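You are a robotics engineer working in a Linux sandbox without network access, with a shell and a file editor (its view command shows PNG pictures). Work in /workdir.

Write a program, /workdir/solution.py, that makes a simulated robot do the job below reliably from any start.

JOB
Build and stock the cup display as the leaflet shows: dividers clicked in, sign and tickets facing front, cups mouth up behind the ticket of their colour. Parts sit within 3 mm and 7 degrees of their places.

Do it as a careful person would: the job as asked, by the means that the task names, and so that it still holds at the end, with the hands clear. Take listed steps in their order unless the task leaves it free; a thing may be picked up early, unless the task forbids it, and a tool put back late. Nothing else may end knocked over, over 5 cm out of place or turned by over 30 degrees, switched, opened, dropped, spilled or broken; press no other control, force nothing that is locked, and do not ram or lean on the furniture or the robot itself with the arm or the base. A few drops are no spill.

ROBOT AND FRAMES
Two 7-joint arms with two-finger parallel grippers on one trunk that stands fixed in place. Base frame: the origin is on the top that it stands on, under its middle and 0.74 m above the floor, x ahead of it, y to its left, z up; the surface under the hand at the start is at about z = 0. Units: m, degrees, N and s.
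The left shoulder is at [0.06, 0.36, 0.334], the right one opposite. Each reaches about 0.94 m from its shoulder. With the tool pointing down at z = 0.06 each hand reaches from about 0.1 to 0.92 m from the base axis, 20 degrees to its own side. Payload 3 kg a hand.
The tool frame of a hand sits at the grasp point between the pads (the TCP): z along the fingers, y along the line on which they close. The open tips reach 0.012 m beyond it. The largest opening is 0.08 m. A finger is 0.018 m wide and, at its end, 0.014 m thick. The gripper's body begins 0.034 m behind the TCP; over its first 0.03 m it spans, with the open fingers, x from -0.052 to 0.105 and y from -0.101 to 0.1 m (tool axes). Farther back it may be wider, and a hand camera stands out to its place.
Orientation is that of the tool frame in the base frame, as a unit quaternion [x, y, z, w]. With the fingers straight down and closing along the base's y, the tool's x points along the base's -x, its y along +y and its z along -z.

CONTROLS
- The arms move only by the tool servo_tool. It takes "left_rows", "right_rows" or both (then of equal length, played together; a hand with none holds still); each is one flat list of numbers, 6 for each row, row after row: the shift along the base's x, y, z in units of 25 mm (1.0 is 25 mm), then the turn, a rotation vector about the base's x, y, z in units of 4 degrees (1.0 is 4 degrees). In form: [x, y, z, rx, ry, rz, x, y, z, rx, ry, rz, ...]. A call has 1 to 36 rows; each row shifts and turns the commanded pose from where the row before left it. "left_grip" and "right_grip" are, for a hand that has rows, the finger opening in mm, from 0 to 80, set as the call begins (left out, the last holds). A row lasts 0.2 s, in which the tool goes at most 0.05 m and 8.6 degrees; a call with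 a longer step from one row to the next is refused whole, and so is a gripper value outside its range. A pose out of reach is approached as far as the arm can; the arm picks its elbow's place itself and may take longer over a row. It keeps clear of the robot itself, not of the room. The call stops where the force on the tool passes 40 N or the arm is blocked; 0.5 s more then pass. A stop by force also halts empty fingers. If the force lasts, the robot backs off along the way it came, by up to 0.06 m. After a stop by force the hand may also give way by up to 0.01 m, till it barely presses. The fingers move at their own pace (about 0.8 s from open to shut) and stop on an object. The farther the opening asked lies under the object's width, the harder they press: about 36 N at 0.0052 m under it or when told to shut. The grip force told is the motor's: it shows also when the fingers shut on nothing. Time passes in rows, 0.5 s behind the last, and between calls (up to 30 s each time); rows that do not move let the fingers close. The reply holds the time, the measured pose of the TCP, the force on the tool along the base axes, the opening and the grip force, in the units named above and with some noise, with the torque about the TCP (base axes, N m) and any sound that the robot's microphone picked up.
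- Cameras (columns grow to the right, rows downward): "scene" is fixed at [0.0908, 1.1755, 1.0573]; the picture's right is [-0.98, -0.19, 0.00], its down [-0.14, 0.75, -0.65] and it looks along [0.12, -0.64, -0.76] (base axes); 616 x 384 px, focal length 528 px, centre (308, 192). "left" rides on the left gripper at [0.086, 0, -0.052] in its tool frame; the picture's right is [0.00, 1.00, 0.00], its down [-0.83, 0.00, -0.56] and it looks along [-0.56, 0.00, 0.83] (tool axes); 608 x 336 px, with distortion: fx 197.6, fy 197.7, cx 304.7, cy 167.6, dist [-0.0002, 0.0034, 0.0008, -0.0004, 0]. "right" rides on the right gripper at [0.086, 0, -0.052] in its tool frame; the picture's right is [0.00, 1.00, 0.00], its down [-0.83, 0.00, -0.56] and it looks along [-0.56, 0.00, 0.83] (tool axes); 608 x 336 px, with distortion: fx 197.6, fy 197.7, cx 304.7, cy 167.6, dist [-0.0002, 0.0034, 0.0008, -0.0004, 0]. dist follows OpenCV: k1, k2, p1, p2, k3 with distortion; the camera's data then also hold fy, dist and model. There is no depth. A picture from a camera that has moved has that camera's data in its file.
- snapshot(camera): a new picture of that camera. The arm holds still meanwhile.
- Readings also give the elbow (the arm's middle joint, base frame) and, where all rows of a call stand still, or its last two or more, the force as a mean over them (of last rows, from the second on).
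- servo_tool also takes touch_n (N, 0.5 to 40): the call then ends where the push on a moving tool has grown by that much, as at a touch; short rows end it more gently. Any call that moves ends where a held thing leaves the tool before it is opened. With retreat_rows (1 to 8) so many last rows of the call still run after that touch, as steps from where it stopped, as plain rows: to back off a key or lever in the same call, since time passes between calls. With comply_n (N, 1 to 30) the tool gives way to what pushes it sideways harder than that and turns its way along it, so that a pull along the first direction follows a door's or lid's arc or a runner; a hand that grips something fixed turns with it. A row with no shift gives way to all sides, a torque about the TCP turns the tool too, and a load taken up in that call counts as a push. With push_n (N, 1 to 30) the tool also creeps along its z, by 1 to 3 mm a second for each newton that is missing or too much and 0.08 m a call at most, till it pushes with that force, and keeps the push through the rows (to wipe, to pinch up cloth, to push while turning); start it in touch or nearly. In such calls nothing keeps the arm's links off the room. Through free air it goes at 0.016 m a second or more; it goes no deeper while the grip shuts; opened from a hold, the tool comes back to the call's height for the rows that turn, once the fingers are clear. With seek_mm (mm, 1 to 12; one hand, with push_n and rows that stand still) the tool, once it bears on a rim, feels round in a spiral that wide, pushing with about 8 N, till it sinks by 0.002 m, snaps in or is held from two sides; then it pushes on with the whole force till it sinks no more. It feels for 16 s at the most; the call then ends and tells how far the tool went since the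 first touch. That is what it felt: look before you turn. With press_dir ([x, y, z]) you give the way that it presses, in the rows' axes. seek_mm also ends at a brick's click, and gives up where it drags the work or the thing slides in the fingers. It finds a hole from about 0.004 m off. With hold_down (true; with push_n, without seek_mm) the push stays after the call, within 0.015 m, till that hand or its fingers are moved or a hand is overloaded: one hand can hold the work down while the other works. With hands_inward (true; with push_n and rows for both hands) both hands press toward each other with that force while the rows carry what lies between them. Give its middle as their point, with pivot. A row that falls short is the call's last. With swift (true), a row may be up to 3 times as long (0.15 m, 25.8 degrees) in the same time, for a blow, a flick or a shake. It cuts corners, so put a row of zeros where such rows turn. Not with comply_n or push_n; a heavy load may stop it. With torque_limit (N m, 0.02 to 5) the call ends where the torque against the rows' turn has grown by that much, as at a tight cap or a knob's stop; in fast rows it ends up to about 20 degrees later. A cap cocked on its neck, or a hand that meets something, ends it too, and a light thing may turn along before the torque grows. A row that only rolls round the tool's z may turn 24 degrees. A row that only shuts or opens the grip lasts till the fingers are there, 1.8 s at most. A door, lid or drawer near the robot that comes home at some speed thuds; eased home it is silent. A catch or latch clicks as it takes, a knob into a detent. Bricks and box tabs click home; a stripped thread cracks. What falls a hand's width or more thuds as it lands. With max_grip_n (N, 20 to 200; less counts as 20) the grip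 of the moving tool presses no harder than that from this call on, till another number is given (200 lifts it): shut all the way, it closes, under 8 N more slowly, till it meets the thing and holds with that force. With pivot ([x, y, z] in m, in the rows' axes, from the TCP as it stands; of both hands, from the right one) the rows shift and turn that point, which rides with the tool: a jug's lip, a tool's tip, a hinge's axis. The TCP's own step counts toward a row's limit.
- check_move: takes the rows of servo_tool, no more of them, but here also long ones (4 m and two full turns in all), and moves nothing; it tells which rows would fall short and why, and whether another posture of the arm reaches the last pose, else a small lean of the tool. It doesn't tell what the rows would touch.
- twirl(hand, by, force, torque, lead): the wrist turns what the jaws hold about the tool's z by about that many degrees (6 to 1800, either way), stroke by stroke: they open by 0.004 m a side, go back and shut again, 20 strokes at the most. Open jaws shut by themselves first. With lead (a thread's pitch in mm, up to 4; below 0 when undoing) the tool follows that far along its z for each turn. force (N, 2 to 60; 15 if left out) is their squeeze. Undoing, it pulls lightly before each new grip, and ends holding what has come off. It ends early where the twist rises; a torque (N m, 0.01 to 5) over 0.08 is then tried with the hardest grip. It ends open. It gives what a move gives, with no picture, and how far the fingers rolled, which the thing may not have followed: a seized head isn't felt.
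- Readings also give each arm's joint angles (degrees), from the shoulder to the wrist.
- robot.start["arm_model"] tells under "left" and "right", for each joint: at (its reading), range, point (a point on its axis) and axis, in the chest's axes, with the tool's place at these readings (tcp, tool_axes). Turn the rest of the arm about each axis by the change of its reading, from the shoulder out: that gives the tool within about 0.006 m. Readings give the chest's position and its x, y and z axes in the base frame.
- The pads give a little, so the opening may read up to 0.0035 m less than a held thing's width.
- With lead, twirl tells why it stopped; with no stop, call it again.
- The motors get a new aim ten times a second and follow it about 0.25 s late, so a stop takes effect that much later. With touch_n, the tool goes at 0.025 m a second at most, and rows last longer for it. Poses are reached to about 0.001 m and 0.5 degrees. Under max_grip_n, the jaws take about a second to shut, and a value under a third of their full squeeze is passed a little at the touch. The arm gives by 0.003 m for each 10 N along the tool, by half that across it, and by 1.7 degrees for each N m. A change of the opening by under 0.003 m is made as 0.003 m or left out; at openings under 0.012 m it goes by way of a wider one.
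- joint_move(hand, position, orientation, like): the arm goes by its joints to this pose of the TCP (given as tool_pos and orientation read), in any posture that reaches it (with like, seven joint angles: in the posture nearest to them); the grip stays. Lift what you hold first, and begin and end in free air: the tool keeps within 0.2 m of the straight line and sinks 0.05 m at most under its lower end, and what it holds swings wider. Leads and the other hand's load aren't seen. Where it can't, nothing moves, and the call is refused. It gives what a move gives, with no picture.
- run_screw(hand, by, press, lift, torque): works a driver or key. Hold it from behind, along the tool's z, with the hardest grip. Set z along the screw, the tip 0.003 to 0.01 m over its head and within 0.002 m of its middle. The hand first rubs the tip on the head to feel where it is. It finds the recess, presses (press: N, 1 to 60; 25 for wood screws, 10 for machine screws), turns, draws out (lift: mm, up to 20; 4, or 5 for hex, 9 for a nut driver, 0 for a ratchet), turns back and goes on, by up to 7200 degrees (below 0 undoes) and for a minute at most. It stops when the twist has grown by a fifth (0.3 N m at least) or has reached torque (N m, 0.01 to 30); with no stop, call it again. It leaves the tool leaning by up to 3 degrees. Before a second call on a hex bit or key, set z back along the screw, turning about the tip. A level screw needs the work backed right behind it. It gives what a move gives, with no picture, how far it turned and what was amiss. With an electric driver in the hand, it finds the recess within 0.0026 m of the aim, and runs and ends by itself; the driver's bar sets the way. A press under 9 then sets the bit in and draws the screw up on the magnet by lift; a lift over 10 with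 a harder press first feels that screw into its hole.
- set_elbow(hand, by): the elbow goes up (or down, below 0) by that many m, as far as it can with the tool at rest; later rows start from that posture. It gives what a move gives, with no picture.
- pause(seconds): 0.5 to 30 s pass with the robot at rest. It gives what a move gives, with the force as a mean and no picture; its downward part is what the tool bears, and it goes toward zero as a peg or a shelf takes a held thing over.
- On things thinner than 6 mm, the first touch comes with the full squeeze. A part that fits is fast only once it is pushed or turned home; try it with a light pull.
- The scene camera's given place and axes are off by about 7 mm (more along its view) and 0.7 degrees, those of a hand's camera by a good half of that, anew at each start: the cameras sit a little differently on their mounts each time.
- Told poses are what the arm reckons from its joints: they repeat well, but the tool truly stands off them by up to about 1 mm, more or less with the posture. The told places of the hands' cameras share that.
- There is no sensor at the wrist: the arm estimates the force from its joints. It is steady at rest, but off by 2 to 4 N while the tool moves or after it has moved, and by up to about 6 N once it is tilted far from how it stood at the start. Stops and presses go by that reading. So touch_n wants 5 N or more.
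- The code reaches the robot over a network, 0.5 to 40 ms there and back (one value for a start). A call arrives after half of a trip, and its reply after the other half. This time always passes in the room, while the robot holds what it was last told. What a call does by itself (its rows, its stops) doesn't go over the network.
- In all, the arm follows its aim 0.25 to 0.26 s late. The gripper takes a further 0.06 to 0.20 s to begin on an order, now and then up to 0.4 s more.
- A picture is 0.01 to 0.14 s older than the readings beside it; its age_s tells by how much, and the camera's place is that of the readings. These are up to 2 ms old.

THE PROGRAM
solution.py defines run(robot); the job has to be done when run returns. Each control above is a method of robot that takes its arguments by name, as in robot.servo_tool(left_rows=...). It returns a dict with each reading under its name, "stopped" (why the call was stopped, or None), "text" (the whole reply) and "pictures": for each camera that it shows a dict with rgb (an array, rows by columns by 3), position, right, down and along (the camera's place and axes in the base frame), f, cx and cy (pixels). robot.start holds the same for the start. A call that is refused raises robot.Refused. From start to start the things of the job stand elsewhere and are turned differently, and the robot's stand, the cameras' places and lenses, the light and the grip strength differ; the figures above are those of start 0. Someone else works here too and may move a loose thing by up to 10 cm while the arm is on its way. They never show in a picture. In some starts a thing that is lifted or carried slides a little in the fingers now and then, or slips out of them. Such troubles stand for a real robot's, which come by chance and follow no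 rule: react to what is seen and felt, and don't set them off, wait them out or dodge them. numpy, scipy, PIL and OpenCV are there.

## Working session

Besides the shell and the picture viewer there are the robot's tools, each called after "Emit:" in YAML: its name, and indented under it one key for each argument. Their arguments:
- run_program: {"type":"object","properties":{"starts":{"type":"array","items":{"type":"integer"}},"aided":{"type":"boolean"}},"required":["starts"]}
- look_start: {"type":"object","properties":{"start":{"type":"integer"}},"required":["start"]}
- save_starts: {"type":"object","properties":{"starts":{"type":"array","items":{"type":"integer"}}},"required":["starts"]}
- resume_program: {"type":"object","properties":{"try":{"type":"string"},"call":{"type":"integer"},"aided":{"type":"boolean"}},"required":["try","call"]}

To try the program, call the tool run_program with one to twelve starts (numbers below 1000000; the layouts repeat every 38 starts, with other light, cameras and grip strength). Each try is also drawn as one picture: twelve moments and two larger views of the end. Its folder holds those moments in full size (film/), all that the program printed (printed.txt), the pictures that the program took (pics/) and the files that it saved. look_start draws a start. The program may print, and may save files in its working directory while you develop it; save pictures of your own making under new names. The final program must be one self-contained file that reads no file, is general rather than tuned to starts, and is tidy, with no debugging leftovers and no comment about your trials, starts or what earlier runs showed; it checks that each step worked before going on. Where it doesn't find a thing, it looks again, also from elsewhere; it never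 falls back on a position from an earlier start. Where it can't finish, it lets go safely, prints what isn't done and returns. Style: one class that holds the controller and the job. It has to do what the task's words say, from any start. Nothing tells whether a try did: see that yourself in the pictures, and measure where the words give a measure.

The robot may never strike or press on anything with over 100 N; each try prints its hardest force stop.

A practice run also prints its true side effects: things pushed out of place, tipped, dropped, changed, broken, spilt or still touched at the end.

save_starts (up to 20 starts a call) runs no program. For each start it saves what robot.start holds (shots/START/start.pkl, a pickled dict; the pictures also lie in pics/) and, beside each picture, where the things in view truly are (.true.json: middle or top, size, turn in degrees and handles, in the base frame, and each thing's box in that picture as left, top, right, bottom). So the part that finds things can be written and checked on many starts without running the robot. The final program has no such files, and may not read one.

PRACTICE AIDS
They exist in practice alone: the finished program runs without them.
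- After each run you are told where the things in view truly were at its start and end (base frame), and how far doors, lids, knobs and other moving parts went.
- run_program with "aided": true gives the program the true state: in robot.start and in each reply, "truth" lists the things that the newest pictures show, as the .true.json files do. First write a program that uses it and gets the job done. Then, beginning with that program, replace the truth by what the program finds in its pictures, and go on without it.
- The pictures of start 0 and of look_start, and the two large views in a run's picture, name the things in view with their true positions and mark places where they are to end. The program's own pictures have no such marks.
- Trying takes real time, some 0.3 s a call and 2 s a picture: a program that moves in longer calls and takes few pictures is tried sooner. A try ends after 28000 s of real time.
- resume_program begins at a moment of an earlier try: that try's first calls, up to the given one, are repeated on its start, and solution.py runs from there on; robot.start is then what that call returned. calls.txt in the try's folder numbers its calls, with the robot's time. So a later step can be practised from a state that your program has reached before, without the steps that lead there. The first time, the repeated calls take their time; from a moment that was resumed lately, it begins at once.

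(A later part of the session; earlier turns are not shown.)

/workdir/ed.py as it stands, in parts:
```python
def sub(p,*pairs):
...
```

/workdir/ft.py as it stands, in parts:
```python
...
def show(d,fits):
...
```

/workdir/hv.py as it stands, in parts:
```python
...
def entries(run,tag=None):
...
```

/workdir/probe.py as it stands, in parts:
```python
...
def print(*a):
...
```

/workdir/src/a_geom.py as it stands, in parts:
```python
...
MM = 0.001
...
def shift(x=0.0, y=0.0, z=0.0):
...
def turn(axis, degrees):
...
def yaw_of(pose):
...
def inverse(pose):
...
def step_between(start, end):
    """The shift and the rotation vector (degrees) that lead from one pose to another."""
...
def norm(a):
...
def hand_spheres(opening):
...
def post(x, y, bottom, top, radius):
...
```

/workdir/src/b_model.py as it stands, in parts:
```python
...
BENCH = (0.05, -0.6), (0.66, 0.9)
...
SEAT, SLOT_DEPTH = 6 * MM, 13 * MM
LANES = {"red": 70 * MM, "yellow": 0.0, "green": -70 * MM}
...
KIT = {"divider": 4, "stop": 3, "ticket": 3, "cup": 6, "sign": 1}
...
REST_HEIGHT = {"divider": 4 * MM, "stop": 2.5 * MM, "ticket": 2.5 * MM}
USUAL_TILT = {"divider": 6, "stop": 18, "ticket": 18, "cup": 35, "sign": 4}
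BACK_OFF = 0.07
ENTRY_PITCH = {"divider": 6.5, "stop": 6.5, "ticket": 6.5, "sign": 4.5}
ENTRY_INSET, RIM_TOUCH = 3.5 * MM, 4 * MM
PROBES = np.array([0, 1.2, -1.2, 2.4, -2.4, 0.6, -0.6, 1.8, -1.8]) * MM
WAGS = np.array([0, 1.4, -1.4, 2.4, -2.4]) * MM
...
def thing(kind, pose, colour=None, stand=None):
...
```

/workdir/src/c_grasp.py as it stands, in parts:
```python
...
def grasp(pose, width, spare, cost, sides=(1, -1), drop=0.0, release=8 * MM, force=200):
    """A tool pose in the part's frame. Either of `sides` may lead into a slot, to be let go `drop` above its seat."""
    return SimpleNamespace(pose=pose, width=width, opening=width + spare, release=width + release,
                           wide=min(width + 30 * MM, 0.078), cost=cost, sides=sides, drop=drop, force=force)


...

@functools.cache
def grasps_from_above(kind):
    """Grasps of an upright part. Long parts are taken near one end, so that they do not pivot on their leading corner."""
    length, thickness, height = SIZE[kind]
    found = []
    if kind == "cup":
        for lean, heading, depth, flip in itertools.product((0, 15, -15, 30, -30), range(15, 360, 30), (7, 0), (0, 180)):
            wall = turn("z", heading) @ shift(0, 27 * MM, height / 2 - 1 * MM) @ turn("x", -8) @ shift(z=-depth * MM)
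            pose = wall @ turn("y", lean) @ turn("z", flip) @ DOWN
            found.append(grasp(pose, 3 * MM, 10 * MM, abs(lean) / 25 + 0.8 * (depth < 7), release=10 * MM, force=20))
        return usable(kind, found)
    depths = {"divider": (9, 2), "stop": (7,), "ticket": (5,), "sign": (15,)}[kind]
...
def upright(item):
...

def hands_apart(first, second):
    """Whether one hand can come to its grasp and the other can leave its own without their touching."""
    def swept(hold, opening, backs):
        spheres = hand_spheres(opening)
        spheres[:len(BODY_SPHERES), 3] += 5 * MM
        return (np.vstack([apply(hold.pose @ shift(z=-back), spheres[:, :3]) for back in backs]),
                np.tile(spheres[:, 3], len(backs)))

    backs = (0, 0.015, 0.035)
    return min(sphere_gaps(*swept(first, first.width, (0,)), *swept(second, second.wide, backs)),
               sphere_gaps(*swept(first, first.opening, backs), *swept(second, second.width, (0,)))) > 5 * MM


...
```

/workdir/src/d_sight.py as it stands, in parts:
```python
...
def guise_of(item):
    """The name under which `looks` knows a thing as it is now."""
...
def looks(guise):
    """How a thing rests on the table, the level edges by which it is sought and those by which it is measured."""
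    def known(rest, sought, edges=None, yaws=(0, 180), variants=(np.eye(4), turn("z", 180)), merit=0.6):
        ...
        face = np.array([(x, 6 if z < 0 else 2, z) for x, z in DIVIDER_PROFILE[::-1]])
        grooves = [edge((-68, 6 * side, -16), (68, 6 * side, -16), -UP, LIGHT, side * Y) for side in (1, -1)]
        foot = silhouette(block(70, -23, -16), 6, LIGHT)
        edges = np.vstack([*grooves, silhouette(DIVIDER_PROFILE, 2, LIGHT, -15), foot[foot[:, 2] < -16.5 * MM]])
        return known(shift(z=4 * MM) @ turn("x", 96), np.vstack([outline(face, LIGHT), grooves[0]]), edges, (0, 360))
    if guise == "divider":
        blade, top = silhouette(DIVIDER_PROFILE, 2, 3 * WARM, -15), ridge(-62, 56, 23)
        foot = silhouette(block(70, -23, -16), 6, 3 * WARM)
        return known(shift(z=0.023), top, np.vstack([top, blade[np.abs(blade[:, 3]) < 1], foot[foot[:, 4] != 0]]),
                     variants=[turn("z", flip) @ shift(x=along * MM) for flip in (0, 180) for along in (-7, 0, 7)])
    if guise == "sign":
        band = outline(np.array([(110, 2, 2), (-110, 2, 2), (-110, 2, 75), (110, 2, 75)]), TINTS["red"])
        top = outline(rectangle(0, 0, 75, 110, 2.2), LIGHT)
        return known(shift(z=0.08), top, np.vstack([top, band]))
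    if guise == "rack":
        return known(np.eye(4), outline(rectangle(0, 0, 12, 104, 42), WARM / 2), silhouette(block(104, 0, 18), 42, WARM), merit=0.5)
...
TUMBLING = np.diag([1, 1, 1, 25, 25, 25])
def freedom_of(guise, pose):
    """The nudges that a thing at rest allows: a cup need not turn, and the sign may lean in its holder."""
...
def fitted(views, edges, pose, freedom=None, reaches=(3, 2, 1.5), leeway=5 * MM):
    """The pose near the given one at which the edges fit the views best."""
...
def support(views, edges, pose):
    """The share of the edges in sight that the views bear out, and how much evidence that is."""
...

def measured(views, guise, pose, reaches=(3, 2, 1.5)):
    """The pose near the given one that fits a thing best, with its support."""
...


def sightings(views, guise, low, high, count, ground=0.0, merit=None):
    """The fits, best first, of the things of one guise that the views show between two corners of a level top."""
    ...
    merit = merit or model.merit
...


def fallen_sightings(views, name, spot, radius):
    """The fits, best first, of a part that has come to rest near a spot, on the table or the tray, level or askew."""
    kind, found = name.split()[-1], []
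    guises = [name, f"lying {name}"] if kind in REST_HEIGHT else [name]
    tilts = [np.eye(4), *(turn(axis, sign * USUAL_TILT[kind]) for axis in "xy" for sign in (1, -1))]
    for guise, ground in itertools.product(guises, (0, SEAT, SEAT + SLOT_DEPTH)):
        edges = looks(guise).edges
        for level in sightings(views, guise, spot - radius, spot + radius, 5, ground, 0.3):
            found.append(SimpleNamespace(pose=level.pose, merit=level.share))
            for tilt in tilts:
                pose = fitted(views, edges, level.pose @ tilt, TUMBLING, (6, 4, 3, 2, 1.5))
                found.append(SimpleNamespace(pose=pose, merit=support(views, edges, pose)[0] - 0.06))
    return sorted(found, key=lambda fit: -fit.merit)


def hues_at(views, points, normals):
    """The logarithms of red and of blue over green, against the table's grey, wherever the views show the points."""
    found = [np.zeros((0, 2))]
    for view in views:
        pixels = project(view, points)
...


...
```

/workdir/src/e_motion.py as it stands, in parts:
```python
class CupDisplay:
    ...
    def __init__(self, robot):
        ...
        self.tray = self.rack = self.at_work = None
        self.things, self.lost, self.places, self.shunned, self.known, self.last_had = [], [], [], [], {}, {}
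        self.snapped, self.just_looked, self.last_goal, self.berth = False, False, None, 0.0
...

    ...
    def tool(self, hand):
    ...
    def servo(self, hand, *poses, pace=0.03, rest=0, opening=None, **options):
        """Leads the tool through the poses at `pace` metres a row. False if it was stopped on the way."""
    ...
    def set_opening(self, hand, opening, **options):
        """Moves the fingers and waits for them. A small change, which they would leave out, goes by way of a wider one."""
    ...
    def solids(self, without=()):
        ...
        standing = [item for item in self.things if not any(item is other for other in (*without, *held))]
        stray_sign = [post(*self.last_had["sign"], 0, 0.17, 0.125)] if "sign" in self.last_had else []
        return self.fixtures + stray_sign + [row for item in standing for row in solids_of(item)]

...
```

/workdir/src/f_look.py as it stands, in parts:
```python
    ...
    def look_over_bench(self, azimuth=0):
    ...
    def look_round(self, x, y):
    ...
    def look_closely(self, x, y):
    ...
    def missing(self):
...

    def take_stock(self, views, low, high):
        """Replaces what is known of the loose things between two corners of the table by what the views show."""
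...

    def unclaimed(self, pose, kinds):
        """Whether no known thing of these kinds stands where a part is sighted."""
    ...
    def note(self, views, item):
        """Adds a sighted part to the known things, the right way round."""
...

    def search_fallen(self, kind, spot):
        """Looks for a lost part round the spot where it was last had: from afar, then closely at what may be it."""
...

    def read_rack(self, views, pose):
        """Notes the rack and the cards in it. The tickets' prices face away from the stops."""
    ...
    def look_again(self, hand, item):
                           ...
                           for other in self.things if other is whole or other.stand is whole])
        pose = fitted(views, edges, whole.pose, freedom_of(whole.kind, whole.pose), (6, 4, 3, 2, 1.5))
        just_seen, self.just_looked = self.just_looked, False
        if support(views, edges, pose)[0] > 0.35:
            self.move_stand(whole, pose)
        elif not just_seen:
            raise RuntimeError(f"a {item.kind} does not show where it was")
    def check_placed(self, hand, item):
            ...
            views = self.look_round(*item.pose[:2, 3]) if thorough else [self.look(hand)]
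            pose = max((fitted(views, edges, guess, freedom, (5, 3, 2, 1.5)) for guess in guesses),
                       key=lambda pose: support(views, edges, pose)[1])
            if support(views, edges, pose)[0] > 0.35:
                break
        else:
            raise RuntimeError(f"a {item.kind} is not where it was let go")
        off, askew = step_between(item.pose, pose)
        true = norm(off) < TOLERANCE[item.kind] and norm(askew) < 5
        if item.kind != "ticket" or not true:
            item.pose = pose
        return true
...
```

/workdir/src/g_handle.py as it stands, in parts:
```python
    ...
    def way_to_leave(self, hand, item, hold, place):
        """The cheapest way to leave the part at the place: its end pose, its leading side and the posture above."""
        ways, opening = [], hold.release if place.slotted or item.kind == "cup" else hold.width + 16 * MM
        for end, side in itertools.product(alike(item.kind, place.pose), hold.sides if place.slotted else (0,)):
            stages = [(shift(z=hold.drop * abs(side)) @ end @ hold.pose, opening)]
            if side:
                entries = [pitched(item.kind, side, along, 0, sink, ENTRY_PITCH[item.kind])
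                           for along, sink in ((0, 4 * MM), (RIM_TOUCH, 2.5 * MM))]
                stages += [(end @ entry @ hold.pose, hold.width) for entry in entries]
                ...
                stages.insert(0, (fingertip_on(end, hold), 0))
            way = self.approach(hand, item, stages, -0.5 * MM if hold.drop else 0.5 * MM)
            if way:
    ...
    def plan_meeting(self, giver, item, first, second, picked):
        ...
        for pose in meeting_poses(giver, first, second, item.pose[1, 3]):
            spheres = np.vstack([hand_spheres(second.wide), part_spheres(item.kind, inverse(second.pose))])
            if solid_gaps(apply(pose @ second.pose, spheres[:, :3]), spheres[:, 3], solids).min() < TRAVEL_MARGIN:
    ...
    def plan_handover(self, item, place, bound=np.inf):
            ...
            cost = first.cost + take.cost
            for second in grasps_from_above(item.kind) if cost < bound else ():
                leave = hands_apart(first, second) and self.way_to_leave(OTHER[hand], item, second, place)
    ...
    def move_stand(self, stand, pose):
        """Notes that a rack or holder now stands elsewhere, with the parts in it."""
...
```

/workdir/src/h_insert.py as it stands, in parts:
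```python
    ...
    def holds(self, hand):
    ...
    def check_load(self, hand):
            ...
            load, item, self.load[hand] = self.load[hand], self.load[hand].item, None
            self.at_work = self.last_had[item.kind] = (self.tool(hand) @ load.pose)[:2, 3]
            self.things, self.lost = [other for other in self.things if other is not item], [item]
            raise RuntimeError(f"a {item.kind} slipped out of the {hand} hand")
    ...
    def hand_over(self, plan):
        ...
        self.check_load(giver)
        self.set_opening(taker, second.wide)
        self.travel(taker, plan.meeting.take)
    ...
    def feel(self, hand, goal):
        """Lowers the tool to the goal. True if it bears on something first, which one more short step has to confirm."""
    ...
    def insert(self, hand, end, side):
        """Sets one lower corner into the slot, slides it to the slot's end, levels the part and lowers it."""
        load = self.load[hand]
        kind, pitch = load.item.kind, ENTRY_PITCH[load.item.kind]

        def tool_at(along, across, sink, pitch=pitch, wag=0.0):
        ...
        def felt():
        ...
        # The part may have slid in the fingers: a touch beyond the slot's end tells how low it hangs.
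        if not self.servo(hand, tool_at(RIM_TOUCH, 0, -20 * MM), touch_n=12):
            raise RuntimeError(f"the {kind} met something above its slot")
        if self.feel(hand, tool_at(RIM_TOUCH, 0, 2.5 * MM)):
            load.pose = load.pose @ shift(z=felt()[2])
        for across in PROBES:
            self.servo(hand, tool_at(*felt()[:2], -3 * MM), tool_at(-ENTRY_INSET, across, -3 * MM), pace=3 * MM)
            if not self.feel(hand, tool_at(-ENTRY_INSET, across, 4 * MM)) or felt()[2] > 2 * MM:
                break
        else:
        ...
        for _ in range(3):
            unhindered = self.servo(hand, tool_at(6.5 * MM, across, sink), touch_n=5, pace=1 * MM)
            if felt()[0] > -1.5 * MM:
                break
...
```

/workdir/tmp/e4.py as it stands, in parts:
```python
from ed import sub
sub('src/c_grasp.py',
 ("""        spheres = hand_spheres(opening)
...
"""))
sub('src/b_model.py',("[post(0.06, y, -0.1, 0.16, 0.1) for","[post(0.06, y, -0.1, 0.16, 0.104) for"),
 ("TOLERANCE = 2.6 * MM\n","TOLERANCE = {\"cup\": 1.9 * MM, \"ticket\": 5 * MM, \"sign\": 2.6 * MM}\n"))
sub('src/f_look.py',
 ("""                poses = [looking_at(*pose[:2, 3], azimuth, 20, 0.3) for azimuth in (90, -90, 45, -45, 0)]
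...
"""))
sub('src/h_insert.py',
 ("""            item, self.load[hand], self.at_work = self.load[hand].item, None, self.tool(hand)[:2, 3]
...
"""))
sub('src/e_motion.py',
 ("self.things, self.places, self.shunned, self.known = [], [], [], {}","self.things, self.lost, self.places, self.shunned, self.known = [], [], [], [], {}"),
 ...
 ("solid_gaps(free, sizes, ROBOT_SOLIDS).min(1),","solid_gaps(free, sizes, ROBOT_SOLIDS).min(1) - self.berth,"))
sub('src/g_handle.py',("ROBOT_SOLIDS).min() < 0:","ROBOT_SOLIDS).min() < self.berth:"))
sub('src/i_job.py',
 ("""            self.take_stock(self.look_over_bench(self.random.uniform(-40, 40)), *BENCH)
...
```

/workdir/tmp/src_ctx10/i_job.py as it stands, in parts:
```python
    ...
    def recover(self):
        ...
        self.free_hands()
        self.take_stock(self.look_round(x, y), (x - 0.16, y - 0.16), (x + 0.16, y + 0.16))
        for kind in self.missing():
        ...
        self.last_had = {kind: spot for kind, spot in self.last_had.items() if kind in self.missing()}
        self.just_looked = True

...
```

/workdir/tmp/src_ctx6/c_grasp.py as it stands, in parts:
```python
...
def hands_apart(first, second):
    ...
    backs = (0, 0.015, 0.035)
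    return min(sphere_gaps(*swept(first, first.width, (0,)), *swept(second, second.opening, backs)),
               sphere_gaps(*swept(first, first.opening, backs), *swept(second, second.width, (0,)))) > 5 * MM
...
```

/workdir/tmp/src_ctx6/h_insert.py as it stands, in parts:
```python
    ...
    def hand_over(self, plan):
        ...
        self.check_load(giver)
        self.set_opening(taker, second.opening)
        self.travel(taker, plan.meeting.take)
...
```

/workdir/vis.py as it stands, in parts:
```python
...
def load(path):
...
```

```bash
cd /workdir && cat dev.py probe.py slips.py hv.py; cat tmp/cfg.py; sed -n 1,40p sight.py
```

```text
# ======== development only
import time as _time, pickle as _pickle, traceback as _tb
np.set_printoptions(suppress=True,linewidth=200)
_LOG=None
def log(*a):
    global _LOG
    if _LOG is None: _LOG=open('log.txt','w')
    _LOG.write(' '.join(str(x) for x in a)+'\n'); _LOG.flush()
def mm(v): return (np.asarray(v)*1000).round(1)
def extra(s): return [l[:90] for l in s.now['text'].split('\n') if not l.startswith(('left_','right_','time_s','chest','left joints','right joints','stop'))]
def show(s,h,tag=''):
    d,r=step_between(s.aim[h],s.tool(h))
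    log(tag,h[0],mm(s.tool(h)[:3,3]),'e',mm(d),r.round(1),'F',np.round(s.now[h+'_ft_force']).astype(int),'w',mm(s.opening(h)),(s.now['stopped'] or '')[:110],extra(s) or '')
def truth_of(reply):
    T=reply.get('truth',[]); return T['things'] if isinstance(T,dict) else T
def truth_things(T):
    out=[]
    for t in T:
        n=t['name'];c=t['centre'];col=next((k for k in LANES if k in n),None); it=None
        if 'divider' in n: it=thing('divider',planar(c[0],c[1],t['yaw']+90,c[2])@turn('x',t['tilt']*(t['tilt']>45)))
        elif 'front stop' in n: it=thing('stop',planar(c[0],c[1],t['yaw']+180,c[2]))
        elif 'price ticket' in n: it=thing('ticket',planar(c[0],c[1],t['yaw']+180,c[2]),col)
        elif n=='header sign': it=thing('sign',planar(c[0],c[1],t['yaw']+180,c[2]))
        elif n.startswith('small') and n.endswith('cup'): it=thing('cup',planar(c[0],c[1],0,c[2]),col)
        if it: it.raw=(t['yaw'],t['tilt']); out.append(it)
    return out
def hdesc(h):
    h=SimpleNamespace(**vars(h))
    z=h.pose[:3,2]
    return f"w{h.width*1000:.0f} lean{np.degrees(np.arccos(min(1,-z[2]))):.0f} at{mm(h.pose[:3,3]).astype(int).tolist()} op{h.opening*1000:.0f}".replace(', ',',')
def desc(p):
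    if not p: return None
    return f"{p.item.kind} {p.item.colour or ''} {mm(p.item.pose[:2,3])} {p.hand[0]} {hdesc(p.hold)}"+(f" -> {hdesc(p.leave.hold)}" if p.meeting else '')+f" to {mm(p.leave.end[:2,3])} side{p.leave.side} c{p.cost:.1f}"
def camera_pose(position,azimuth,lean):
    return frame(position)@turn('z',azimuth)@turn('y',34-lean)@DOWN@shift(*-CAMERA[:3,3])
def trace():
    "log every low servo call"
    old=CupDisplay.servo
    def servo(s,hand,*poses,**k):
        r=old(s,hand,*poses,**k); c=getattr(s,'ctx',None)
        if c:
            end,side=c; L=s.load[hand]; P=inverse(end)@s.tool(hand)@L.pose
            log('   ',mm(slot_offsets(L.item.kind,side,P)),'rot',Rotation.from_matrix(P[:3,:3]).as_rotvec(degrees=True).round(1),'F',(end[:3,:3].T@s.now[hand+'_ft_force']).round().astype(int),'w',mm(s.opening(hand)),'seek' if 'seek_mm' in k else '',(s.now['stopped'] or '')[29:60],[e for e in extra(s) if 'heard' in e] or '')
        elif s.now['stopped'] or extra(s): show(s,hand,'  !')
        return r
    CupDisplay.servo=servo
    ins=CupDisplay.insert
    def insert(s,hand,end,side):
        s.ctx=(end,side)
        try: return ins(s,hand,end,side)
        finally: s.ctx=None
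    CupDisplay.insert=insert
    co=CupDisplay.carry_out
    def carry_out(s,p):
        log(f"[{s.now['time_s']:.0f}s {_time.time()-T0:.0f}r]",desc(p)); return co(s,p)
    CupDisplay.carry_out=carry_out
T0=_time.time()
def complete(things):
    "fill in the rack, the holder and cards missing from the truth"
    t=next((t for t in things if t.kind=='ticket'),None)
    if t is None: return things
    R=t.pose@shift(-{'green':1,'red':0,'yellow':-1}[t.colour]*.068,-.024); R[2,3]=0
    new=[thing('ticket',R@shift(k*.068,.024,.023),c) for c,k in (('green',1),('red',0),('yellow',-1))]+[thing('stop',R@shift(k*.068,-.024,.03)) for k in (1,0,-1)]
    keep=[]
    for t in things+new:
        if not any(o.kind==t.kind and norm(o.pose[:3,3]-t.pose[:3,3])<.006 for o in keep): keep.append(t)
    keep.append(thing('rack',R))
    for t in keep:
        if t.kind in('stop','ticket') and np.abs(apply(inverse(R),t.pose[:3,3])[:2]).tolist()<[.08,.03] and abs(apply(inverse(R),t.pose[:3,3])[1])<.03: t.stand=keep[-1]
    for t in things:
        if t.kind=='sign': H=t.pose.copy(); H[2,3]=0; keep.append(thing('holder',H)); break
    return keep
SEEN={}; LIMIT=2500
_look=CupDisplay.look
def look(s,h):
    class R:
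        def __getattr__(_,n): return getattr(robot,n)
        def snapshot(_,camera):
            r=robot.snapshot(camera=camera); LAST['keys']=list(r); s.truth=truth_things(truth_of(r))
            for t in truth_of(r): SEEN[(t['name'],tuple(t['centre']))]=t
            return r
    robot,s.robot=s.robot,R()
    try: v=_look(s,h)
    finally: s.robot=robot
    META.append(dict(h=h,opening=v.opening,pose=v.pose.tolist(),tool=v.tool.tolist(),tag=getattr(s,'tag',''),load=s.load[h] and (s.load[h].item.kind,s.load[h].item.colour,s.load[h].pose.tolist()),
                     things=[(t.kind,t.colour,t.pose.tolist(),bool(t.place)) for t in s.things],truth=[(t.kind,t.colour,t.pose.tolist(),t.raw) for t in s.truth]))
    return v
META=[]; LAST={}
def print(*a):
    LAST['said']=a[0]; log('SAY',*a)
def dump():
    import json; json.dump(META,open('meta.json','w'))
def nearest(seen,item,pos):
    c=[t for t in seen if t.kind==item.kind and t.colour==item.colour]
    return min(c,key=lambda t:norm(t.pose[:3,3]-pos),default=None)
def err(seen,item,P=None):
    P=item.pose if P is None else P; t=nearest(seen,item,P[:3,3])
    if not t or norm(t.pose[:3,3]-P[:3,3])>.03: return None,'?'
    d=P[:3,:3].T@(t.pose[:3,3]-P[:3,3]); return norm(d),f"{mm(d).tolist()} y{(yaw_of(t.pose)-yaw_of(P)+90)%180-90 if item.kind!='cup' else 0:.0f} t{t.raw[1]}".replace(', ',',')
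def wrap(name,after,before=None):
    old=getattr(CupDisplay,name)
    def f(s,*a,**k):
        s.tag=name; b=before and before(s,*a); r=old(s,*a,**k); s.result,s.before=r,b; after(s,*a); return r
    setattr(CupDisplay,name,f)
_support=support
def support(*a):
    LAST['share']=r=_support(*a); return r
def after_survey(s):
    T=truth_things(SEEN.values()); E=[err(T,t) for t in s.things if t.kind in KIT]
    log('SURVEY tray',mm(s.tray.pose[:2,3]),'%.2f'%yaw_of(s.tray.pose),'missing',s.missing(),'maxerr',mm(max([e for e,_ in E if e is not None] or [0])),'unmatched',sum(e is None for e,_ in E),'fixtures',len(s.fixtures),'lying',sum(t.kind=='divider' and not upright(t) for t in s.things),f"{s.now['time_s']:.0f}s {_time.time()-T0:.0f}r")
def after_again(s,h,item): log('  seen',item.kind,err(s.truth,item)[1],'share %.2f'%LAST['share'][0])
def after_placed(s,h,item):
    if item.kind in('divider','stop'): s.look(h)
    e,t=err(s.truth,item,s.before); log('  placed',item.kind,t,'fit',mm((inverse(s.before)@item.pose)[:3,3]),'share %.2f'%LAST['share'][0],s.result,'BAD' if e and e>.0027 else ''); dump()
CupDisplay.look=look
wrap('survey',after_survey); wrap('look_again',after_again); wrap('check_placed',after_placed,lambda s,h,item:item.pose)
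_rec=CupDisplay.recover
def recover(s):
    log(f"  RECOVER {s.now['time_s']:.0f}s",LAST.get('said'),(s.now['stopped'] or '')[:90],[(h[0],mm(s.tool(h)[:3,3]),mm(s.opening(h))) for h in HANDS if s.tool(h)[2,3]<.4]); s.tag='recover'; SEEN.clear(); old=list(s.things)
    try: _rec(s)
    finally: dump()
    for t in truth_things(SEEN.values()):
        e=min((norm(o.pose[:3,3]-t.pose[:3,3]) for o in old if o.kind==t.kind),default=1)
        if e>.004: log('    truth',t.kind,t.colour,mm(t.pose[:3,3]),t.raw,'off',mm(e),'now',mm(min((norm(o.pose[:3,3]-t.pose[:3,3]) for o in s.things if o.kind==t.kind),default=1)))
    log('    missing',s.missing())
CupDisplay.recover=recover
def after_review(s):
    T=truth_things(SEEN.values()); log('REVIEW',[(p.kind[0],err(T,p.item,p.pose)[1]) for p in s.places if p.item and (err(T,p.item,p.pose)[0] or 0)>.002],'open',len(s.open_places('cup')),'seen',sum(err(T,p.item,p.pose)[0] is not None for p in s.places if p.item)); dump()
wrap('review_cups',after_review,lambda s:SEEN.clear())
_feel=CupDisplay.feel
def feel(s,h,goal):
    c,s.ctx=getattr(s,'ctx',None),None; s.quiet=[]
    try: r=_feel(s,h,goal)
    finally: q,s.quiet,s.ctx=s.quiet,None,c
    if c:
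        end,side=c; L=s.load[h]; log('    feel',r,mm(slot_offsets(L.item.kind,side,inverse(end)@s.tool(h)@L.pose)),q)
    else: log('    feel',r,'left',mm(s.tool(h)[2,3]-goal[2,3]),q)
    return r
CupDisplay.feel=feel
_servo=CupDisplay.servo
def servo(s,h,*poses,**k):
    z=s.tool(h)[2,3]; sn=s.snapped; r=_servo(s,h,*poses,**k); heard=[e for e in extra(s) if 'heard' in e]
    if getattr(s,'quiet',None) is not None:
        if k.get('rest'): s.quiet.append((float(mm(z-s.tool(h)[2,3])),round(s.now[h+'_ft_force'][2])))
        if heard: s.quiet.append(heard)
    elif getattr(s,'tag','')=='click_in' and k.get('rest')==2: log('    press',mm(s.tool(h)[2,3]),np.round(s.now[h+'_ft_force']).astype(int),heard or '')
    elif getattr(s,'ctx',None) and k.get('touch_n')==5:
        end,side=s.ctx; L=s.load[h]; log('    along',r,mm(slot_offsets(L.item.kind,side,inverse(end)@s.tool(h)@L.pose)))
    elif s.now['stopped'] or extra(s): show(s,h,'  !')
    return r
CupDisplay.servo=servo
_insert=CupDisplay.insert
def insert(s,hand,end,side):
    s.ctx=(end,side); p=s.load[hand].pose; L=s.load[hand]
    try: return _insert(s,hand,end,side)
    finally:
        s.ctx=None; d=(inverse(p)@L.pose)[2,3]
        if abs(d)>.002: log('    SLID',mm(d))
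CupDisplay.insert=insert
wrap('click_in',lambda *a:None)
_co=CupDisplay.carry_out
def carry_out(s,p):
    if s.now['time_s']>LIMIT: raise SystemExit(LAST['keys'])
    log(f"[{s.now['time_s']:.0f}s {_time.time()-T0:.0f}r]",desc(p)); return _co(s,p)
CupDisplay.carry_out=carry_out
def run(robot):
    s=CupDisplay(robot); LAST['s']=s
    try:
        s.run()
    except BaseException: log('CRASH',_tb.format_exc()[-700:])
    dump(); log('end',s.now['time_s'],round(_time.time()-T0),'placed',sum(bool(p.item) for p in s.places))
_fs=fallen_sightings
def fallen_sightings(views,name,spot,radius):
    r=_fs(views,name,spot,radius)
    log('     ','far' if radius>.1 else 'close',name,len(views),mm(spot).round(),[(mm(f.pose[:3,3]).round().astype(int).tolist(),int(np.degrees(np.arccos(np.clip(f.pose[2,2],-1,1)))),round(float(f.merit),2)) for f in r[:1]])
    for m in META[-len(views):] if views else []: m['fall']=(name,list(spot),radius,len(META)); m['raw']=list(SEEN.values())
    return r
LIMIT=1900; RNG=None; PLAN={}; CHANCE={'divider':.3,'stop':.35,'ticket':.45,'cup':.15,'sign':.3}; MODES=['lift','lift','carry','carry','carry']; ONLY=None; COOL=1
def lose(s,h):
    L=s.load[h]; log('   SLIP',L.item.kind,PLAN.pop('mode'),mm((s.tool(h)@L.pose)[:3,3]))
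    _servo(s,h,rest=3,opening=L.hold.width+4*MM); _servo(s,h,rest=2,opening=L.hold.width+10*MM)
    L.hold=copy.copy(L.hold); L.hold.width=.2; s.check_load(h)
_pick=CupDisplay.pick
def pick(s,p):
    PLAN.clear(); k=p.item.kind
    if RNG.random()<CHANCE[k] and not getattr(s,'cool',0): PLAN['mode']=RNG.choice(MODES); s.cool=COOL
    else: s.cool=max(getattr(s,'cool',0)-1,0)
    if PLAN.get('mode')=='lift':
        s.take_hold(p); s.rise(p.hand,RNG.uniform(.03,LIFT[k])); lose(s,p.hand)
    _pick(s,p)
CupDisplay.pick=pick
_travel=CupDisplay.travel
def travel(s,h,goal):
    if PLAN.get('mode')=='carry' and s.load[h]:
        way=[s.joints(h)]+s.short_route(h,goal); i=RNG.integers(len(way)-1); _travel(s,h,way[i]+RNG.uniform(.1,1)*(way[i+1]-way[i])); lose(s,h)
    _travel(s,h,goal)
CupDisplay.travel=travel
_step=CupDisplay.do_step
def do_step(s,kind):
    if not ONLY or kind in ONLY: _step(s,kind)
CupDisplay.do_step=do_step
_run=run
def run(robot):
    global RNG
    RNG=np.random.default_rng(int(abs(robot.start['left_tool_pos'][1])*1e4)+int(robot.start['pictures']['left']['f']*100)); _run(robot)
from sight import *
import json
def entries(run,tag=None):
    M=json.load(open(f'/workdir/runs/{run}/meta.json')); P=list(pictures(run))
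    P=P[-len(M):] if len(P)>len(M) and all(m['h']==h for m,(h,_) in zip(M,P[-len(M):])) else P
    out=[]
    for m,(h,d) in zip(M,P):
        if tag and m['tag'] not in tag: continue
        assert h==m['h']
        tool=np.array(m['tool']) if 'tool' in m else told(d)@inverse(CAMERA); mount=inverse(tool)@np.array(m['pose'])
        v=view_of(h,d,tool,mount,m['opening'],hand_spheres(m['opening'])); v.rgb=d['rgb']; v.name=d['name']; v.m=m; v.d=d; v.mount=mount
        v.truth=[thing(k,np.array(p),c) for k,c,p,r in m['truth']]
        v.things=[thing(k,np.array(p),c) for k,c,p,r in m['things']]
        for t,r in zip(v.things,m['things']): t.place=r[3]
        out.append(v)
    return out
ONLY=['divider']; CHANCE['divider']=.75; LIMIT=1100
from data import *
from solution import *
import solution as S
def told(d): return frame(d['position'],Rotation.from_matrix(np.array([d[n] for n in ('right','down','along')]).T).as_matrix())
def views_of(run,mounts=None):
    mounts=mounts or {h:CAMERA for h in HANDS}
    V=[]
    for h,d in pictures(run):
        v=view_of(h,d,told(d)@inverse(CAMERA),mounts[h],.08,hand_spheres(.08)); v.rgb=d['rgb']; v.name=d['name']; V.append(v)
    return V
def overlay(v,sets,sc=2,crop=None,gain=1.5):
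    im=cv2.resize(np.clip(v.rgb*gain,0,255).astype(np.uint8),None,fx=sc,fy=sc,interpolation=cv2.INTER_CUBIC); allp=[]
    for e,pose in sets:
        m=match(v,e,pose,.002)
        if not m: continue
        p=project(v,apply(pose,m.points)); allp.append(p)
        for q,n,w,o in zip(p,m.normals,m.weight,m.offset):
            t=n[::-1]*(1,-1)*.7; f=lambda a:tuple(np.round(((a+.5)*sc-.5)*16).astype(int))
            cv2.line(im,f(q-t),f(q+t),(0,255,0) if w>.4 and abs(o)<1.3 else (255,0,255),1,cv2.LINE_AA,4)
    if crop:
        c=np.vstack(allp).mean(0) if allp else np.array([304,168]); c=np.clip(c,np.array(crop)/2,np.array([608,336])-np.array(crop)/2)
        x,y=((c-np.array(crop)/2)*sc).astype(int); im=im[y:y+crop[1]*sc,x:x+crop[0]*sc]
    return im[::-1,::-1]
def save(ims,cols,name='/workdir/tmp/m.png'):
    ims=list(ims); ims+=[ims[0]*0]*(-len(ims)%cols)
    Image.fromarray(np.vstack([np.hstack(ims[i:i+cols]) for i in range(0,len(ims),cols)])).save(name)
import pickle
def cal(run):
    V=views_of(run); calibrated(V); e=looks('tray').edges
    c=candidates(V,e,(.1,-.6),(.6,.8),np.arange(-20,21,2),1); M,tray=calibrated(V,fitted(V,e,c[0][1])); return V,M,tray
def line_offsets(samples):
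    "samples: (view, edges, pose); mean outward offset in mm of each model line"
    acc={}
    for v,e,p in samples:
        m=match(v,e,p,.003)
        if not m: continue
        err,own,_=misfit(m,p); E=e[m.seen]
        for r,er,o,w in zip(E,err,own,m.weight):
            t=r[TANGENT]; key=tuple(((r[POINT]-t*dot(r[POINT],t))*1000).round(0)+0.)+tuple(np.abs(t).round(0))
            acc.setdefault(key,[]).append(np.r_[er,w,o[:3]])
```

```bash
cd /workdir && cp -r src tmp/src_ctx11 && cat > tmp/e1.py <<'EOF'
from ed import sub
sub('src/b_model.py',
('ENTRY_INSET, RIM_TOUCH = 3.5 * MM, 4 * MM\n','RIM_TOUCH = {"divider": 8 * MM, "stop": 4 * MM, "ticket": 4 * MM, "sign": 4 * MM}\n'),
('''USUAL_TILT = {"divider": 6, "stop": 18, "ticket": 18, "cup": 35, "sign": 4}\n''','''USUAL_TILTS = {"divider": (7, 25), "stop": (18,), "ticket": (18,), "cup": (35,), "sign": (4,)}\n'''))
sub('src/c_grasp.py',
('''    return SimpleNamespace(pose=pose, width=width, opening=width + spare, release=width + release,
                           wide=min(width + 30 * MM, 0.078), cost=cost, sides=sides, drop=drop, force=force)''',
'''    return SimpleNamespace(pose=pose, width=width, opening=width + spare, release=width + release,
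                           cost=cost, sides=sides, drop=drop, force=force)'''),
('''def hands_apart(first, second):
''','''@functools.cache
def grasps_in_the_air(kind):
    """Grasps of a part that the other hand holds. It may have swung there, so the wider the fingers open the better."""
    found = [SimpleNamespace(**{**vars(hold), "opening": opening, "cost": hold.cost + 30 * (0.078 - opening)})
             for hold in grasps_from_above(kind) for opening in (0.078, 0.062, 0.048, 0.034)
             if opening > hold.width + 25 * MM and hold.opening > hold.width + 10 * MM]
    return sorted(found, key=lambda hold: hold.cost)


def hands_apart(first, second):
'''),
('*swept(second, second.wide, backs)','*swept(second, second.opening, backs)'))
sub('src/g_handle.py',
('hand_spheres(second.wide)','hand_spheres(second.opening)'),
('for second in grasps_from_above(item.kind) if cost < bound else ():','for second in grasps_in_the_air(item.kind) if cost < bound else ():'),
('''        ways, opening = [], hold.release if place.slotted or item.kind == "cup" else hold.width + 16 * MM
''','''        ways, opening = [], hold.release if place.slotted or item.kind == "cup" else hold.width + 16 * MM
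        if not upright(place):
            opening = hold.opening
'''),
('(RIM_TOUCH, 2.5 * MM))]','(RIM_TOUCH[item.kind], 2.5 * MM))]'),
('-0.5 * MM if hold.drop else 0.5 * MM)','0.5 * MM if upright(place) and not hold.drop else -0.5 * MM)'))
sub('src/h_insert.py',
('self.set_opening(taker, second.wide)','self.set_opening(taker, second.opening)'),
('kind, pitch = load.item.kind, ENTRY_PITCH[load.item.kind]','kind = load.item.kind\n        pitch, beyond = ENTRY_PITCH[kind], RIM_TOUCH[kind]'),
('tool_at(RIM_TOUCH, 0, -20 * MM)','tool_at(beyond, 0, -20 * MM)'),
('tool_at(RIM_TOUCH, 0, 2.5 * MM)','tool_at(beyond, 0, 2.5 * MM)'),
('''        for across in PROBES:
            self.servo(hand, tool_at(*felt()[:2], -3 * MM), tool_at(-ENTRY_INSET, across, -3 * MM), pace=3 * MM)
            if not self.feel(hand, tool_at(-ENTRY_INSET, across, 4 * MM)) or felt()[2] > 2 * MM:
''','''        entries = [(-3.5 * MM, across) for across in PROBES]
        if kind == "divider":
            entries.insert(1, (-9 * MM, 0))
        for along, across in entries:
            self.servo(hand, tool_at(*felt()[:2], -3 * MM), tool_at(along, across, -3 * MM), pace=3 * MM)
            if not self.feel(hand, tool_at(along, across, 4 * MM)) or felt()[2] > 2 * MM:
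'''),
('tool_at(6.5 * MM, across, sink)','tool_at(beyond + 2.5 * MM, across, sink)'),
('if felt()[0] > -1.5 * MM:','if felt()[0] > along + 2 * MM:'),
('''self.at_work = self.last_had[item.kind] = (self.tool(hand) @ load.pose)[:2, 3]
''','''self.at_work = (self.tool(hand) @ load.pose)[:2, 3]
            self.leads += [(item.kind, self.at_work), (item.kind, item.pose[:2, 3])]
'''))
sub('src/e_motion.py',
('self.things, self.lost, self.places, self.shunned, self.known, self.last_had = [], [], [], [], {}, {}',
 'self.things, self.lost, self.leads, self.places, self.shunned, self.known = [], [], [], [], [], {}'),
('''[post(*self.last_had["sign"], 0, 0.17, 0.125)] if "sign" in self.last_had else []''','''[post(*spot, 0, 0.17, 0.125) for kind, spot in self.leads if kind == "sign"]'''))
sub('src/d_sight.py',
('''        return known(shift(z=0.023), top, np.vstack([top, blade[np.abs(blade[:, 3]) < 1], foot[foot[:, 4] != 0]]),
                     variants=[turn("z", flip) @ shift(x=along * MM) for flip in (0, 180) for along in (-7, 0, 7)])''',
'''        return known(shift(z=0.023), top, np.vstack([top, blade[np.abs(blade[:, 3]) < 1], foot[foot[:, 4] != 0]]))'''),
(('def measured(','def sightings('),'''def best_fit(views, edges, guesses, freedom, reaches):
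    """Of the fits that begin at some guesses, the one for which there is most evidence."""
    fits = []
    for guess in guesses:
        pose = fitted(views, edges, guess, freedom, reaches)
        share, evidence = support(views, edges, pose)
        fits.append(SimpleNamespace(pose=pose, share=share, evidence=evidence))
    return max(fits, key=lambda fit: fit.evidence)


def guesses_near(guise, pose):
    """A divider's long edges fit anywhere along its length, so its ends are sought from several places."""
    return [pose @ shift(x=along * MM) for along in ((0, -7, 7) if guise.endswith("divider") else (0,))]


def measured(views, guise, pose, reaches=(3, 2, 1.5)):
    """The pose near the given one that fits a thing best, with its support."""
    return best_fit(views, looks(guise).edges, guesses_near(guise, pose), freedom_of(guise, pose), reaches)


'''),
(('def fallen_sightings(','def hues_at('),'''def fallen_sightings(views, name, spot, radius):
    """The fits, best first, of a part that has come to rest near a spot, on the table or the tray, level or askew."""
    def askew(guise, guesses):
        fit = best_fit(views, looks(guise).edges, guesses, TUMBLING, (6, 4, 3, 2, 1.5))
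        return SimpleNamespace(guise=guise, pose=fit.pose, merit=fit.share - 0.06)

    kind, found = name.split()[-1], []
    guises = [(name, "xy"), (f"lying {name}", "xz")] if kind in REST_HEIGHT else [(name, "xy")]
    for (guise, axes), ground in itertools.product(guises, (0, SEAT, SEAT + SLOT_DEPTH)):
        tilts = [turn(axis, sign * angle) for angle in USUAL_TILTS[kind] for axis in axes for sign in (1, -1)]
        for level in sightings(views, guise, spot - radius, spot + radius, 5, ground, 0.3):
            found.append(SimpleNamespace(guise=guise, pose=level.pose, merit=level.share))
            found += [askew(guise, [level.pose @ tilt]) for tilt in (np.eye(4), *tilts)]
    for _ in range(2):
        found += [askew(fit.guise, guesses_near(fit.guise, fit.pose)) for fit in sorted(found, key=lambda fit: -fit.merit)[:4]]
    return sorted(found, key=lambda fit: -fit.merit)


'''))
EOF
python tmp/e1.py && cat ed.py && ./build.sh z_run.py && ls runs | grep 051 && grep -h "close\|far\|truth divider" runs/051_*/log.txt | cut -c1-150 | head -70
```

```text
def sub(p,*pairs):
    p='/workdir/'+p; s=open(p).read()
    for a,b in pairs:
        if isinstance(a,tuple):
            i=s.index(a[0]); j=s.index(a[1],i) if a[1] else len(s); s=s[:i]+b+s[j:]
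        else:
            assert s.count(a)==1,(p,a,s.count(a)); s=s.replace(a,b)
    open(p,'w').write(s)
051_start0
051_start1
051_start12
051_start19
051_start26
051_start3
051_start32
051_start5
    truth divider None [267. 620.  23.] (-93.0, 0) off 61.4 now 1.9
    truth divider None [275. 620.  23.] (-92.0, 0) off 6.8 now 6.8
      far divider 3 [303. 319.] [([302, 225, 29], 0, 0.71)]
      close divider 3 [303. 318.] [([302, 318, 35], 5, 0.65)]
    truth divider None [301. 319.  35.] (-93.0, 5) off 94.2 now 1.6
    truth divider None [275. 620.  23.] (-92.0, 0) off 6.8 now 6.8
    truth divider None [276. 620.  23.] (-92.0, 0) off 7.3 now 7.3
    truth divider None [275. 619.  23.] (-92.0, 0) off 118.1 now 2.2
    truth divider None [303. 504.  23.] (-89.0, 0) off 81.9 now 2.7
    truth divider None [377. 484.  15.] (-40.0, 74) off 141.5 now 11.2
    truth divider None [387. 479.  19.] (-34.0, 65) off 18.0 now 15.1
    truth divider None [389. 477.  20.] (-35.0, 62) off 16.2 now 16.2
    truth divider None [290. 353.  29.] (-89.0, 0) off 16.8 now 16.8
    truth divider None [291. 283.  29.] (-88.0, 0) off 16.1 now 16.1
    truth divider None [297. 561.  23.] (87.0, 0) off 196.3 now 1.7
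    truth divider None [290. 353.  29.] (-89.0, 0) off 16.8 now 16.8
    truth divider None [291. 283.  29.] (-88.0, 0) off 16.1 now 16.1
      far divider 3 [318. 429.] [([291, 352, 29], 0, 0.72)]
      close divider 3 [291. 352.] [([292, 353, 29], 0, 0.68)]
    truth divider None [290. 353.  29.] (-89.0, 0) off 16.8 now 2.0
    truth divider None [291. 283.  29.] (-88.0, 0) off 16.1 now 16.1
    truth divider None [310. 428.  36.] (87.0, 6) off 64.0 now 64.0
    truth divider None [271. 179.  14.] (-79.0, 66) off 78.7 now 10.1
    truth divider None [271. 179.  14.] (-79.0, 66) off 10.1 now 10.5
    truth divider None [289. 297.   4.] (-77.0, 96) off 109.4 now 1.0
    truth divider None [278. 380.   4.] (87.0, 96) off 48.7 now 1.1
    truth divider None [310. 467.   4.] (87.0, 96) off 93.0 now 0.9
    truth divider None [229. 119.  13.] (4.0, 98) off 129.8 now 9.2
    truth divider None [229. 119.  13.] (4.0, 98) off 9.2 now 9.2
    truth divider None [229. 119.  13.] (4.0, 98) off 9.2 now 9.2
    truth divider None [229. 119.  13.] (4.0, 98) off 9.2 now 9.2
    truth divider None [229. 119.  13.] (4.0, 98) off 9.2 now 9.2
    truth divider None [229. 119.  13.] (4.0, 98) off 9.2 now 9.2
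    truth divider None [229. 119.  13.] (4.0, 98) off 9.2 now 9.2
    truth divider None [229. 119.  13.] (4.0, 98) off 9.2 now 9.2
    truth divider None [229. 119.  13.] (4.0, 98) off 9.2 now 9.2
    truth divider None [298. 390.  23.] (-92.0, 0) off 38.1 now 0.9
    truth divider None [386. 289.  14.] (128.0, 75) off 150.5 now 10.4
    truth divider None [396. 282.  16.] (127.0, 69) off 17.7 now 12.2
    truth divider None [350. 354.   4.] (-47.0, 96) off 84.4 now 0.2
    truth divider None [215. 450.  23.] (-97.0, 0) off 57.0 now 1.1
    truth divider None [249. 415.  23.] (-91.0, 0) off 112.6 now 0.7
      far divider 3 [307. 279.] [([303, 195, 29], 0, 0.83)]
      close divider 3 [303. 280.] [([310, 304, 9], 92, 0.39)]
      close divider 3 [309. 175.] [([303, 195, 29], 0, 0.75)]
      close divider 3 [358. 280.] [([313, 283, 36], 4, 0.44)]
      close divider 3 [298. 216.] [([302, 195, 29], 0, 0.75)]
    truth divider None [303. 282.  35.] (-92.0, 5) off 87.1 now 87.1
      far divider 3 [307. 279.] [([302, 195, 29], 0, 0.79)]
      close divider 3 [303. 284.] [([311, 304, 7], 86, 0.4)]
      close divider 3 [309. 175.] [([303, 195, 29], 0, 0.76)]
      close divider 3 [358. 281.] [([314, 283, 36], 4, 0.43)]
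      close divider 3 [263. 280.] [([283, 280, 33], 8, 0.41)]
    truth divider None [304. 282.  35.] (-92.0, 5) off 87.1 now 87.1
      far divider 3 [307. 279.] [([303, 195, 29], 0, 0.85)]
      close divider 3 [303. 280.] [([311, 304, 8], 88, 0.4)]
      close divider 3 [309. 175.] [([303, 195, 29], 0, 0.73)]
      close divider 3 [358. 280.] [([313, 283, 35], 3, 0.43)]
      close divider 3 [360. 206.] [([316, 195, 29], 0, 0.5)]
    truth divider None [304. 282.  35.] (-92.0, 5) off 87.1 now 87.1
    truth divider None [271. 359.  23.] (-98.0, 0) off 50.1 now 0.5
```

```bash
cd /workdir && cat > tmp/e2.py <<'EOF'
from ed import sub
sub('src/f_look.py',
(('    def take_stock(','    def unclaimed('),'''    def take_stock(self, views, low, high, upset=False):
        """Replaces what is known of the loose things between two corners of the table by what the views show."""
        def stays(item):
            x, y = (item.stand or item).pose[:2, 3]
            return item.place or item.kind in ("tray", "holder") or not (low[0] < x < high[0] and low[1] < y < high[1])

        doubtful = [item for item in self.things if not stays(item)] + self.lost
        self.things, self.lost = [item for item in self.things if stays(item)], []
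        for item in doubtful:
            if item.kind in KIT and not item.stand:
                fit = measured(views, guise_of(item), item.pose)
                if fit.share > 0.6 and item.pose[2, 2] > 0.998:
                    item.pose = fit.pose
                    self.things.append(item)
                else:
                    self.leads.append((item.kind, item.pose[:2, 3]))
        if not any(item is self.rack for item in self.things):
            for fit in sightings(views, "rack", low, high, 2)[:1]:
                self.read_rack(views, fit.pose)
        for kind, guises in (("sign", ["sign"]), ("cup", ["cup"]), ("divider", ["divider", "lying divider"])):
            fits = [fit for guise in guises if kind in self.missing() for fit in sightings(views, guise, low, high, 3 * KIT[kind])]
            for fit in sorted(fits, key=lambda fit: -fit.merit):
                if kind in self.missing() and self.unclaimed(fit.pose, (kind, "tray")):
                    if not (upset and kind == "divider" and self.inspect(kind, fit.pose[:2, 3])):
                        self.note(views, thing(kind, fit.pose))

'''),
(('    def search_fallen(','    def read_rack('),'''    def wanted(self, kind):
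        """A part of this kind that is not among the known things."""
        had = [item.colour for item in self.things if item.kind == kind]
        return thing(kind, np.eye(4), next(colour for colour in LANES if colour not in had) if kind == "ticket" else None)

    def inspect(self, kind, spot):
        """Looks closely at what may be a missing part. True if it is one, however it has come to rest."""
        item, views = self.wanted(kind), self.look_closely(*spot) or self.look_round(*spot)
        for fit in fallen_sightings(views, guise_of(item), spot, 0.035):
            if fit.merit > 0.55 and self.unclaimed(fit.pose, KIT):
                item.pose = fit.pose
                self.note(views, item)
                return kind != "cup" or bool(item.colour)
        return False

    def search_fallen(self, kind, spot):
        """Looks for a missing part round a spot: from afar, then closely at what may be it."""
        tried = []
        for fit in fallen_sightings(self.look_round(*spot), guise_of(self.wanted(kind)), spot, 0.14):
            where = fit.pose[:2, 3]
            if len(tried) < 4 and self.unclaimed(fit.pose, KIT) and all(norm(where - other) > 0.03 for other in tried):
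                tried.append(where)
                if self.inspect(kind, where):
                    return

    def follow_tray(self, views):
        """Notes where the tray is now, with all that is in it, if it has been pushed."""
        here, edges = self.tray.pose, looks("tray").edges
        for fit in sightings(views, "tray", here[:2, 3] - 0.12, here[:2, 3] + 0.12, 1):
            if fit.evidence > 1.15 * support(views, edges, here)[1]:
                change = measured(self.look_closely(*fit.pose[:2, 3]) + views, "tray", fit.pose).pose @ inverse(here)
                for each in (self.tray, *self.places, *(place.item for place in self.places if place.item)):
                    each.pose = change @ each.pose

'''),
('''        pose = fitted(views, edges, whole.pose, freedom_of(whole.kind, whole.pose), (6, 4, 3, 2, 1.5))
        just_seen, self.just_looked = self.just_looked, False
        if support(views, edges, pose)[0] > 0.35:
            self.move_stand(whole, pose)
''','''        fit = best_fit(views, edges, guesses_near(whole.kind, whole.pose), freedom_of(whole.kind, whole.pose), (6, 4, 3, 2, 1.5))
        just_seen, self.just_looked = self.just_looked, False
        if fit.share > 0.35:
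            self.move_stand(whole, fit.pose)
'''),
('''            pose = max((fitted(views, edges, guess, freedom, (5, 3, 2, 1.5)) for guess in guesses),
                       key=lambda pose: support(views, edges, pose)[1])
            if support(views, edges, pose)[0] > 0.35:
''','''            fit = best_fit(views, edges, guesses, freedom, (5, 3, 2, 1.5))
            if fit.share > 0.35:
'''),
('step_between(item.pose, pose)','step_between(item.pose, fit.pose)'),
('''not true:
            item.pose = pose''','''not true:
            item.pose = fit.pose'''))
sub('src/i_job.py',
(('        self.take_stock(self.look_round(x, y)','        self.just_looked = True'),'''        views, searched = self.look_round(x, y), []
        self.follow_tray(views)
        self.take_stock(views, (x - 0.16, y - 0.16), (x + 0.16, y + 0.16), upset=True)
        for kind, spot in self.leads + [(kind, np.array([x, y])) for kind in KIT]:
            if kind in self.missing() and not any(kind == other and norm(spot - near) < 0.1 for other, near in searched):
                searched.append((kind, spot))
                self.search_fallen(kind, spot)
        if self.missing():
            self.take_stock(self.look_over_bench(self.random.uniform(-40, 40)), *BENCH, upset=True)
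        self.leads = [(kind, spot) for kind, spot in searched if kind in self.missing()]
'''))
EOF
python tmp/e2.py && ./build.sh z_run.py && cat > tf.py <<'EOF'
# offline: tumbling fits on recover views of given runs
from hv import *
import sys,time,glob,os
def tdesc(P): return f"{(P[:3,3]*1000).round().astype(int).tolist()} yaw{yaw_of(P):.0f} tilt{np.degrees(np.arccos(np.clip(P[2,2],-1,1))):.0f} pitch{np.degrees(np.arcsin(P[2,0])):.0f}"
for run in sys.argv[1:]:
    V=entries(run); seen=set()
    for i,v in enumerate(V):
        if v.m['tag']!='recover': continue
        for k,c,p,raw in v.m['truth']:
            p=np.array(p)
            if k=='divider' and raw[1] not in (0,96):
                key=(tuple((p[:3,3]*500).round()),raw[1])
                G=[w for w in V[i:i+3] if w.m['tag']=='recover']
                close=norm(v.pose[:3,3]-p[:3,3])<.27
                if (key,close) in seen or len(G)<3 or max(norm(w.pose[:2,3]-p[:2,3]) for w in G)>.25: continue
                if close and max(norm(w.pose[:3,3]-p[:3,3]) for w in G)>.28: continue
                seen.add((key,close)); t=time.time()
                F=fallen_sightings(G,'divider',p[:2,3]+(.005,-.005),.035)
                print(run,i,'close' if close else 'far',(p[:3,3]*1000).round().astype(int).tolist(),raw,'->',[(tdesc(f.pose),round(f.merit,2)) for f in F[:1]],f'{time.time()-t:.0f}s',flush=True)
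EOF
python tf.py 051_start0 051_start1 051_start12 051_start19 051_start26 051_start3 051_start32 051_start5
```

```text
051_start0 31 far [301, 319, 35] [-93.0, 5] -> [('[304, 318, 34] yaw-3 tilt4 pitch-4', np.float64(0.68))] 4s
051_start0 37 close [301, 319, 35] [-93.0, 5] -> [('[302, 317, 35] yaw-3 tilt6 pitch-5', np.float64(0.65))] 4s
051_start1 33 far [377, 484, 15] [-40.0, 74] -> [('[378, 484, 16] yaw60 tilt76 pitch-3', np.float64(0.91))] 4s
051_start1 37 far [387, 479, 19] [-34.0, 65] -> [('[388, 479, 19] yaw61 tilt61 pitch-2', np.float64(0.92))] 4s
051_start1 41 far [389, 477, 20] [-35.0, 62] -> [('[390, 477, 20] yaw58 tilt59 pitch-1', np.float64(0.92))] 4s
051_start1 53 far [310, 428, 36] [87.0, 6] -> [('[311, 425, 36] yaw-3 tilt8 pitch7', np.float64(0.62))] 4s
051_start1 59 close [310, 428, 36] [87.0, 6] -> [('[311, 428, 36] yaw-3 tilt6 pitch6', np.float64(0.59))] 4s
051_start12 21 far [271, 179, 14] [-79.0, 66] -> [('[271, 178, 12] yaw11 tilt63 pitch0', np.float64(0.9))] 4s
051_start26 27 far [229, 119, 13] [4.0, 98] -> [('[229, 119, 13] yaw-43 tilt99 pitch-8', np.float64(0.88))] 4s
051_start3 35 far [386, 289, 14] [128.0, 75] -> [('[386, 289, 14] yaw-132 tilt76 pitch3', np.float64(0.91))] 4s
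051_start3 39 far [396, 282, 16] [127.0, 69] -> [('[396, 282, 16] yaw-136 tilt66 pitch3', np.float64(0.92))] 4s
051_start32 41 far [303, 282, 35] [-92.0, 5] -> [('[303, 284, 35] yaw-2 tilt8 pitch6', np.float64(0.71))] 4s
051_start32 47 close [303, 282, 35] [-92.0, 5] -> [('[303, 283, 35] yaw178 tilt5 pitch-5', np.float64(0.55))] 4s
051_start32 76 far [302, 411, 26] [180.0, 3] -> [('[302, 412, 29] yaw89 tilt0 pitch0', np.float64(0.57))] 3s
```

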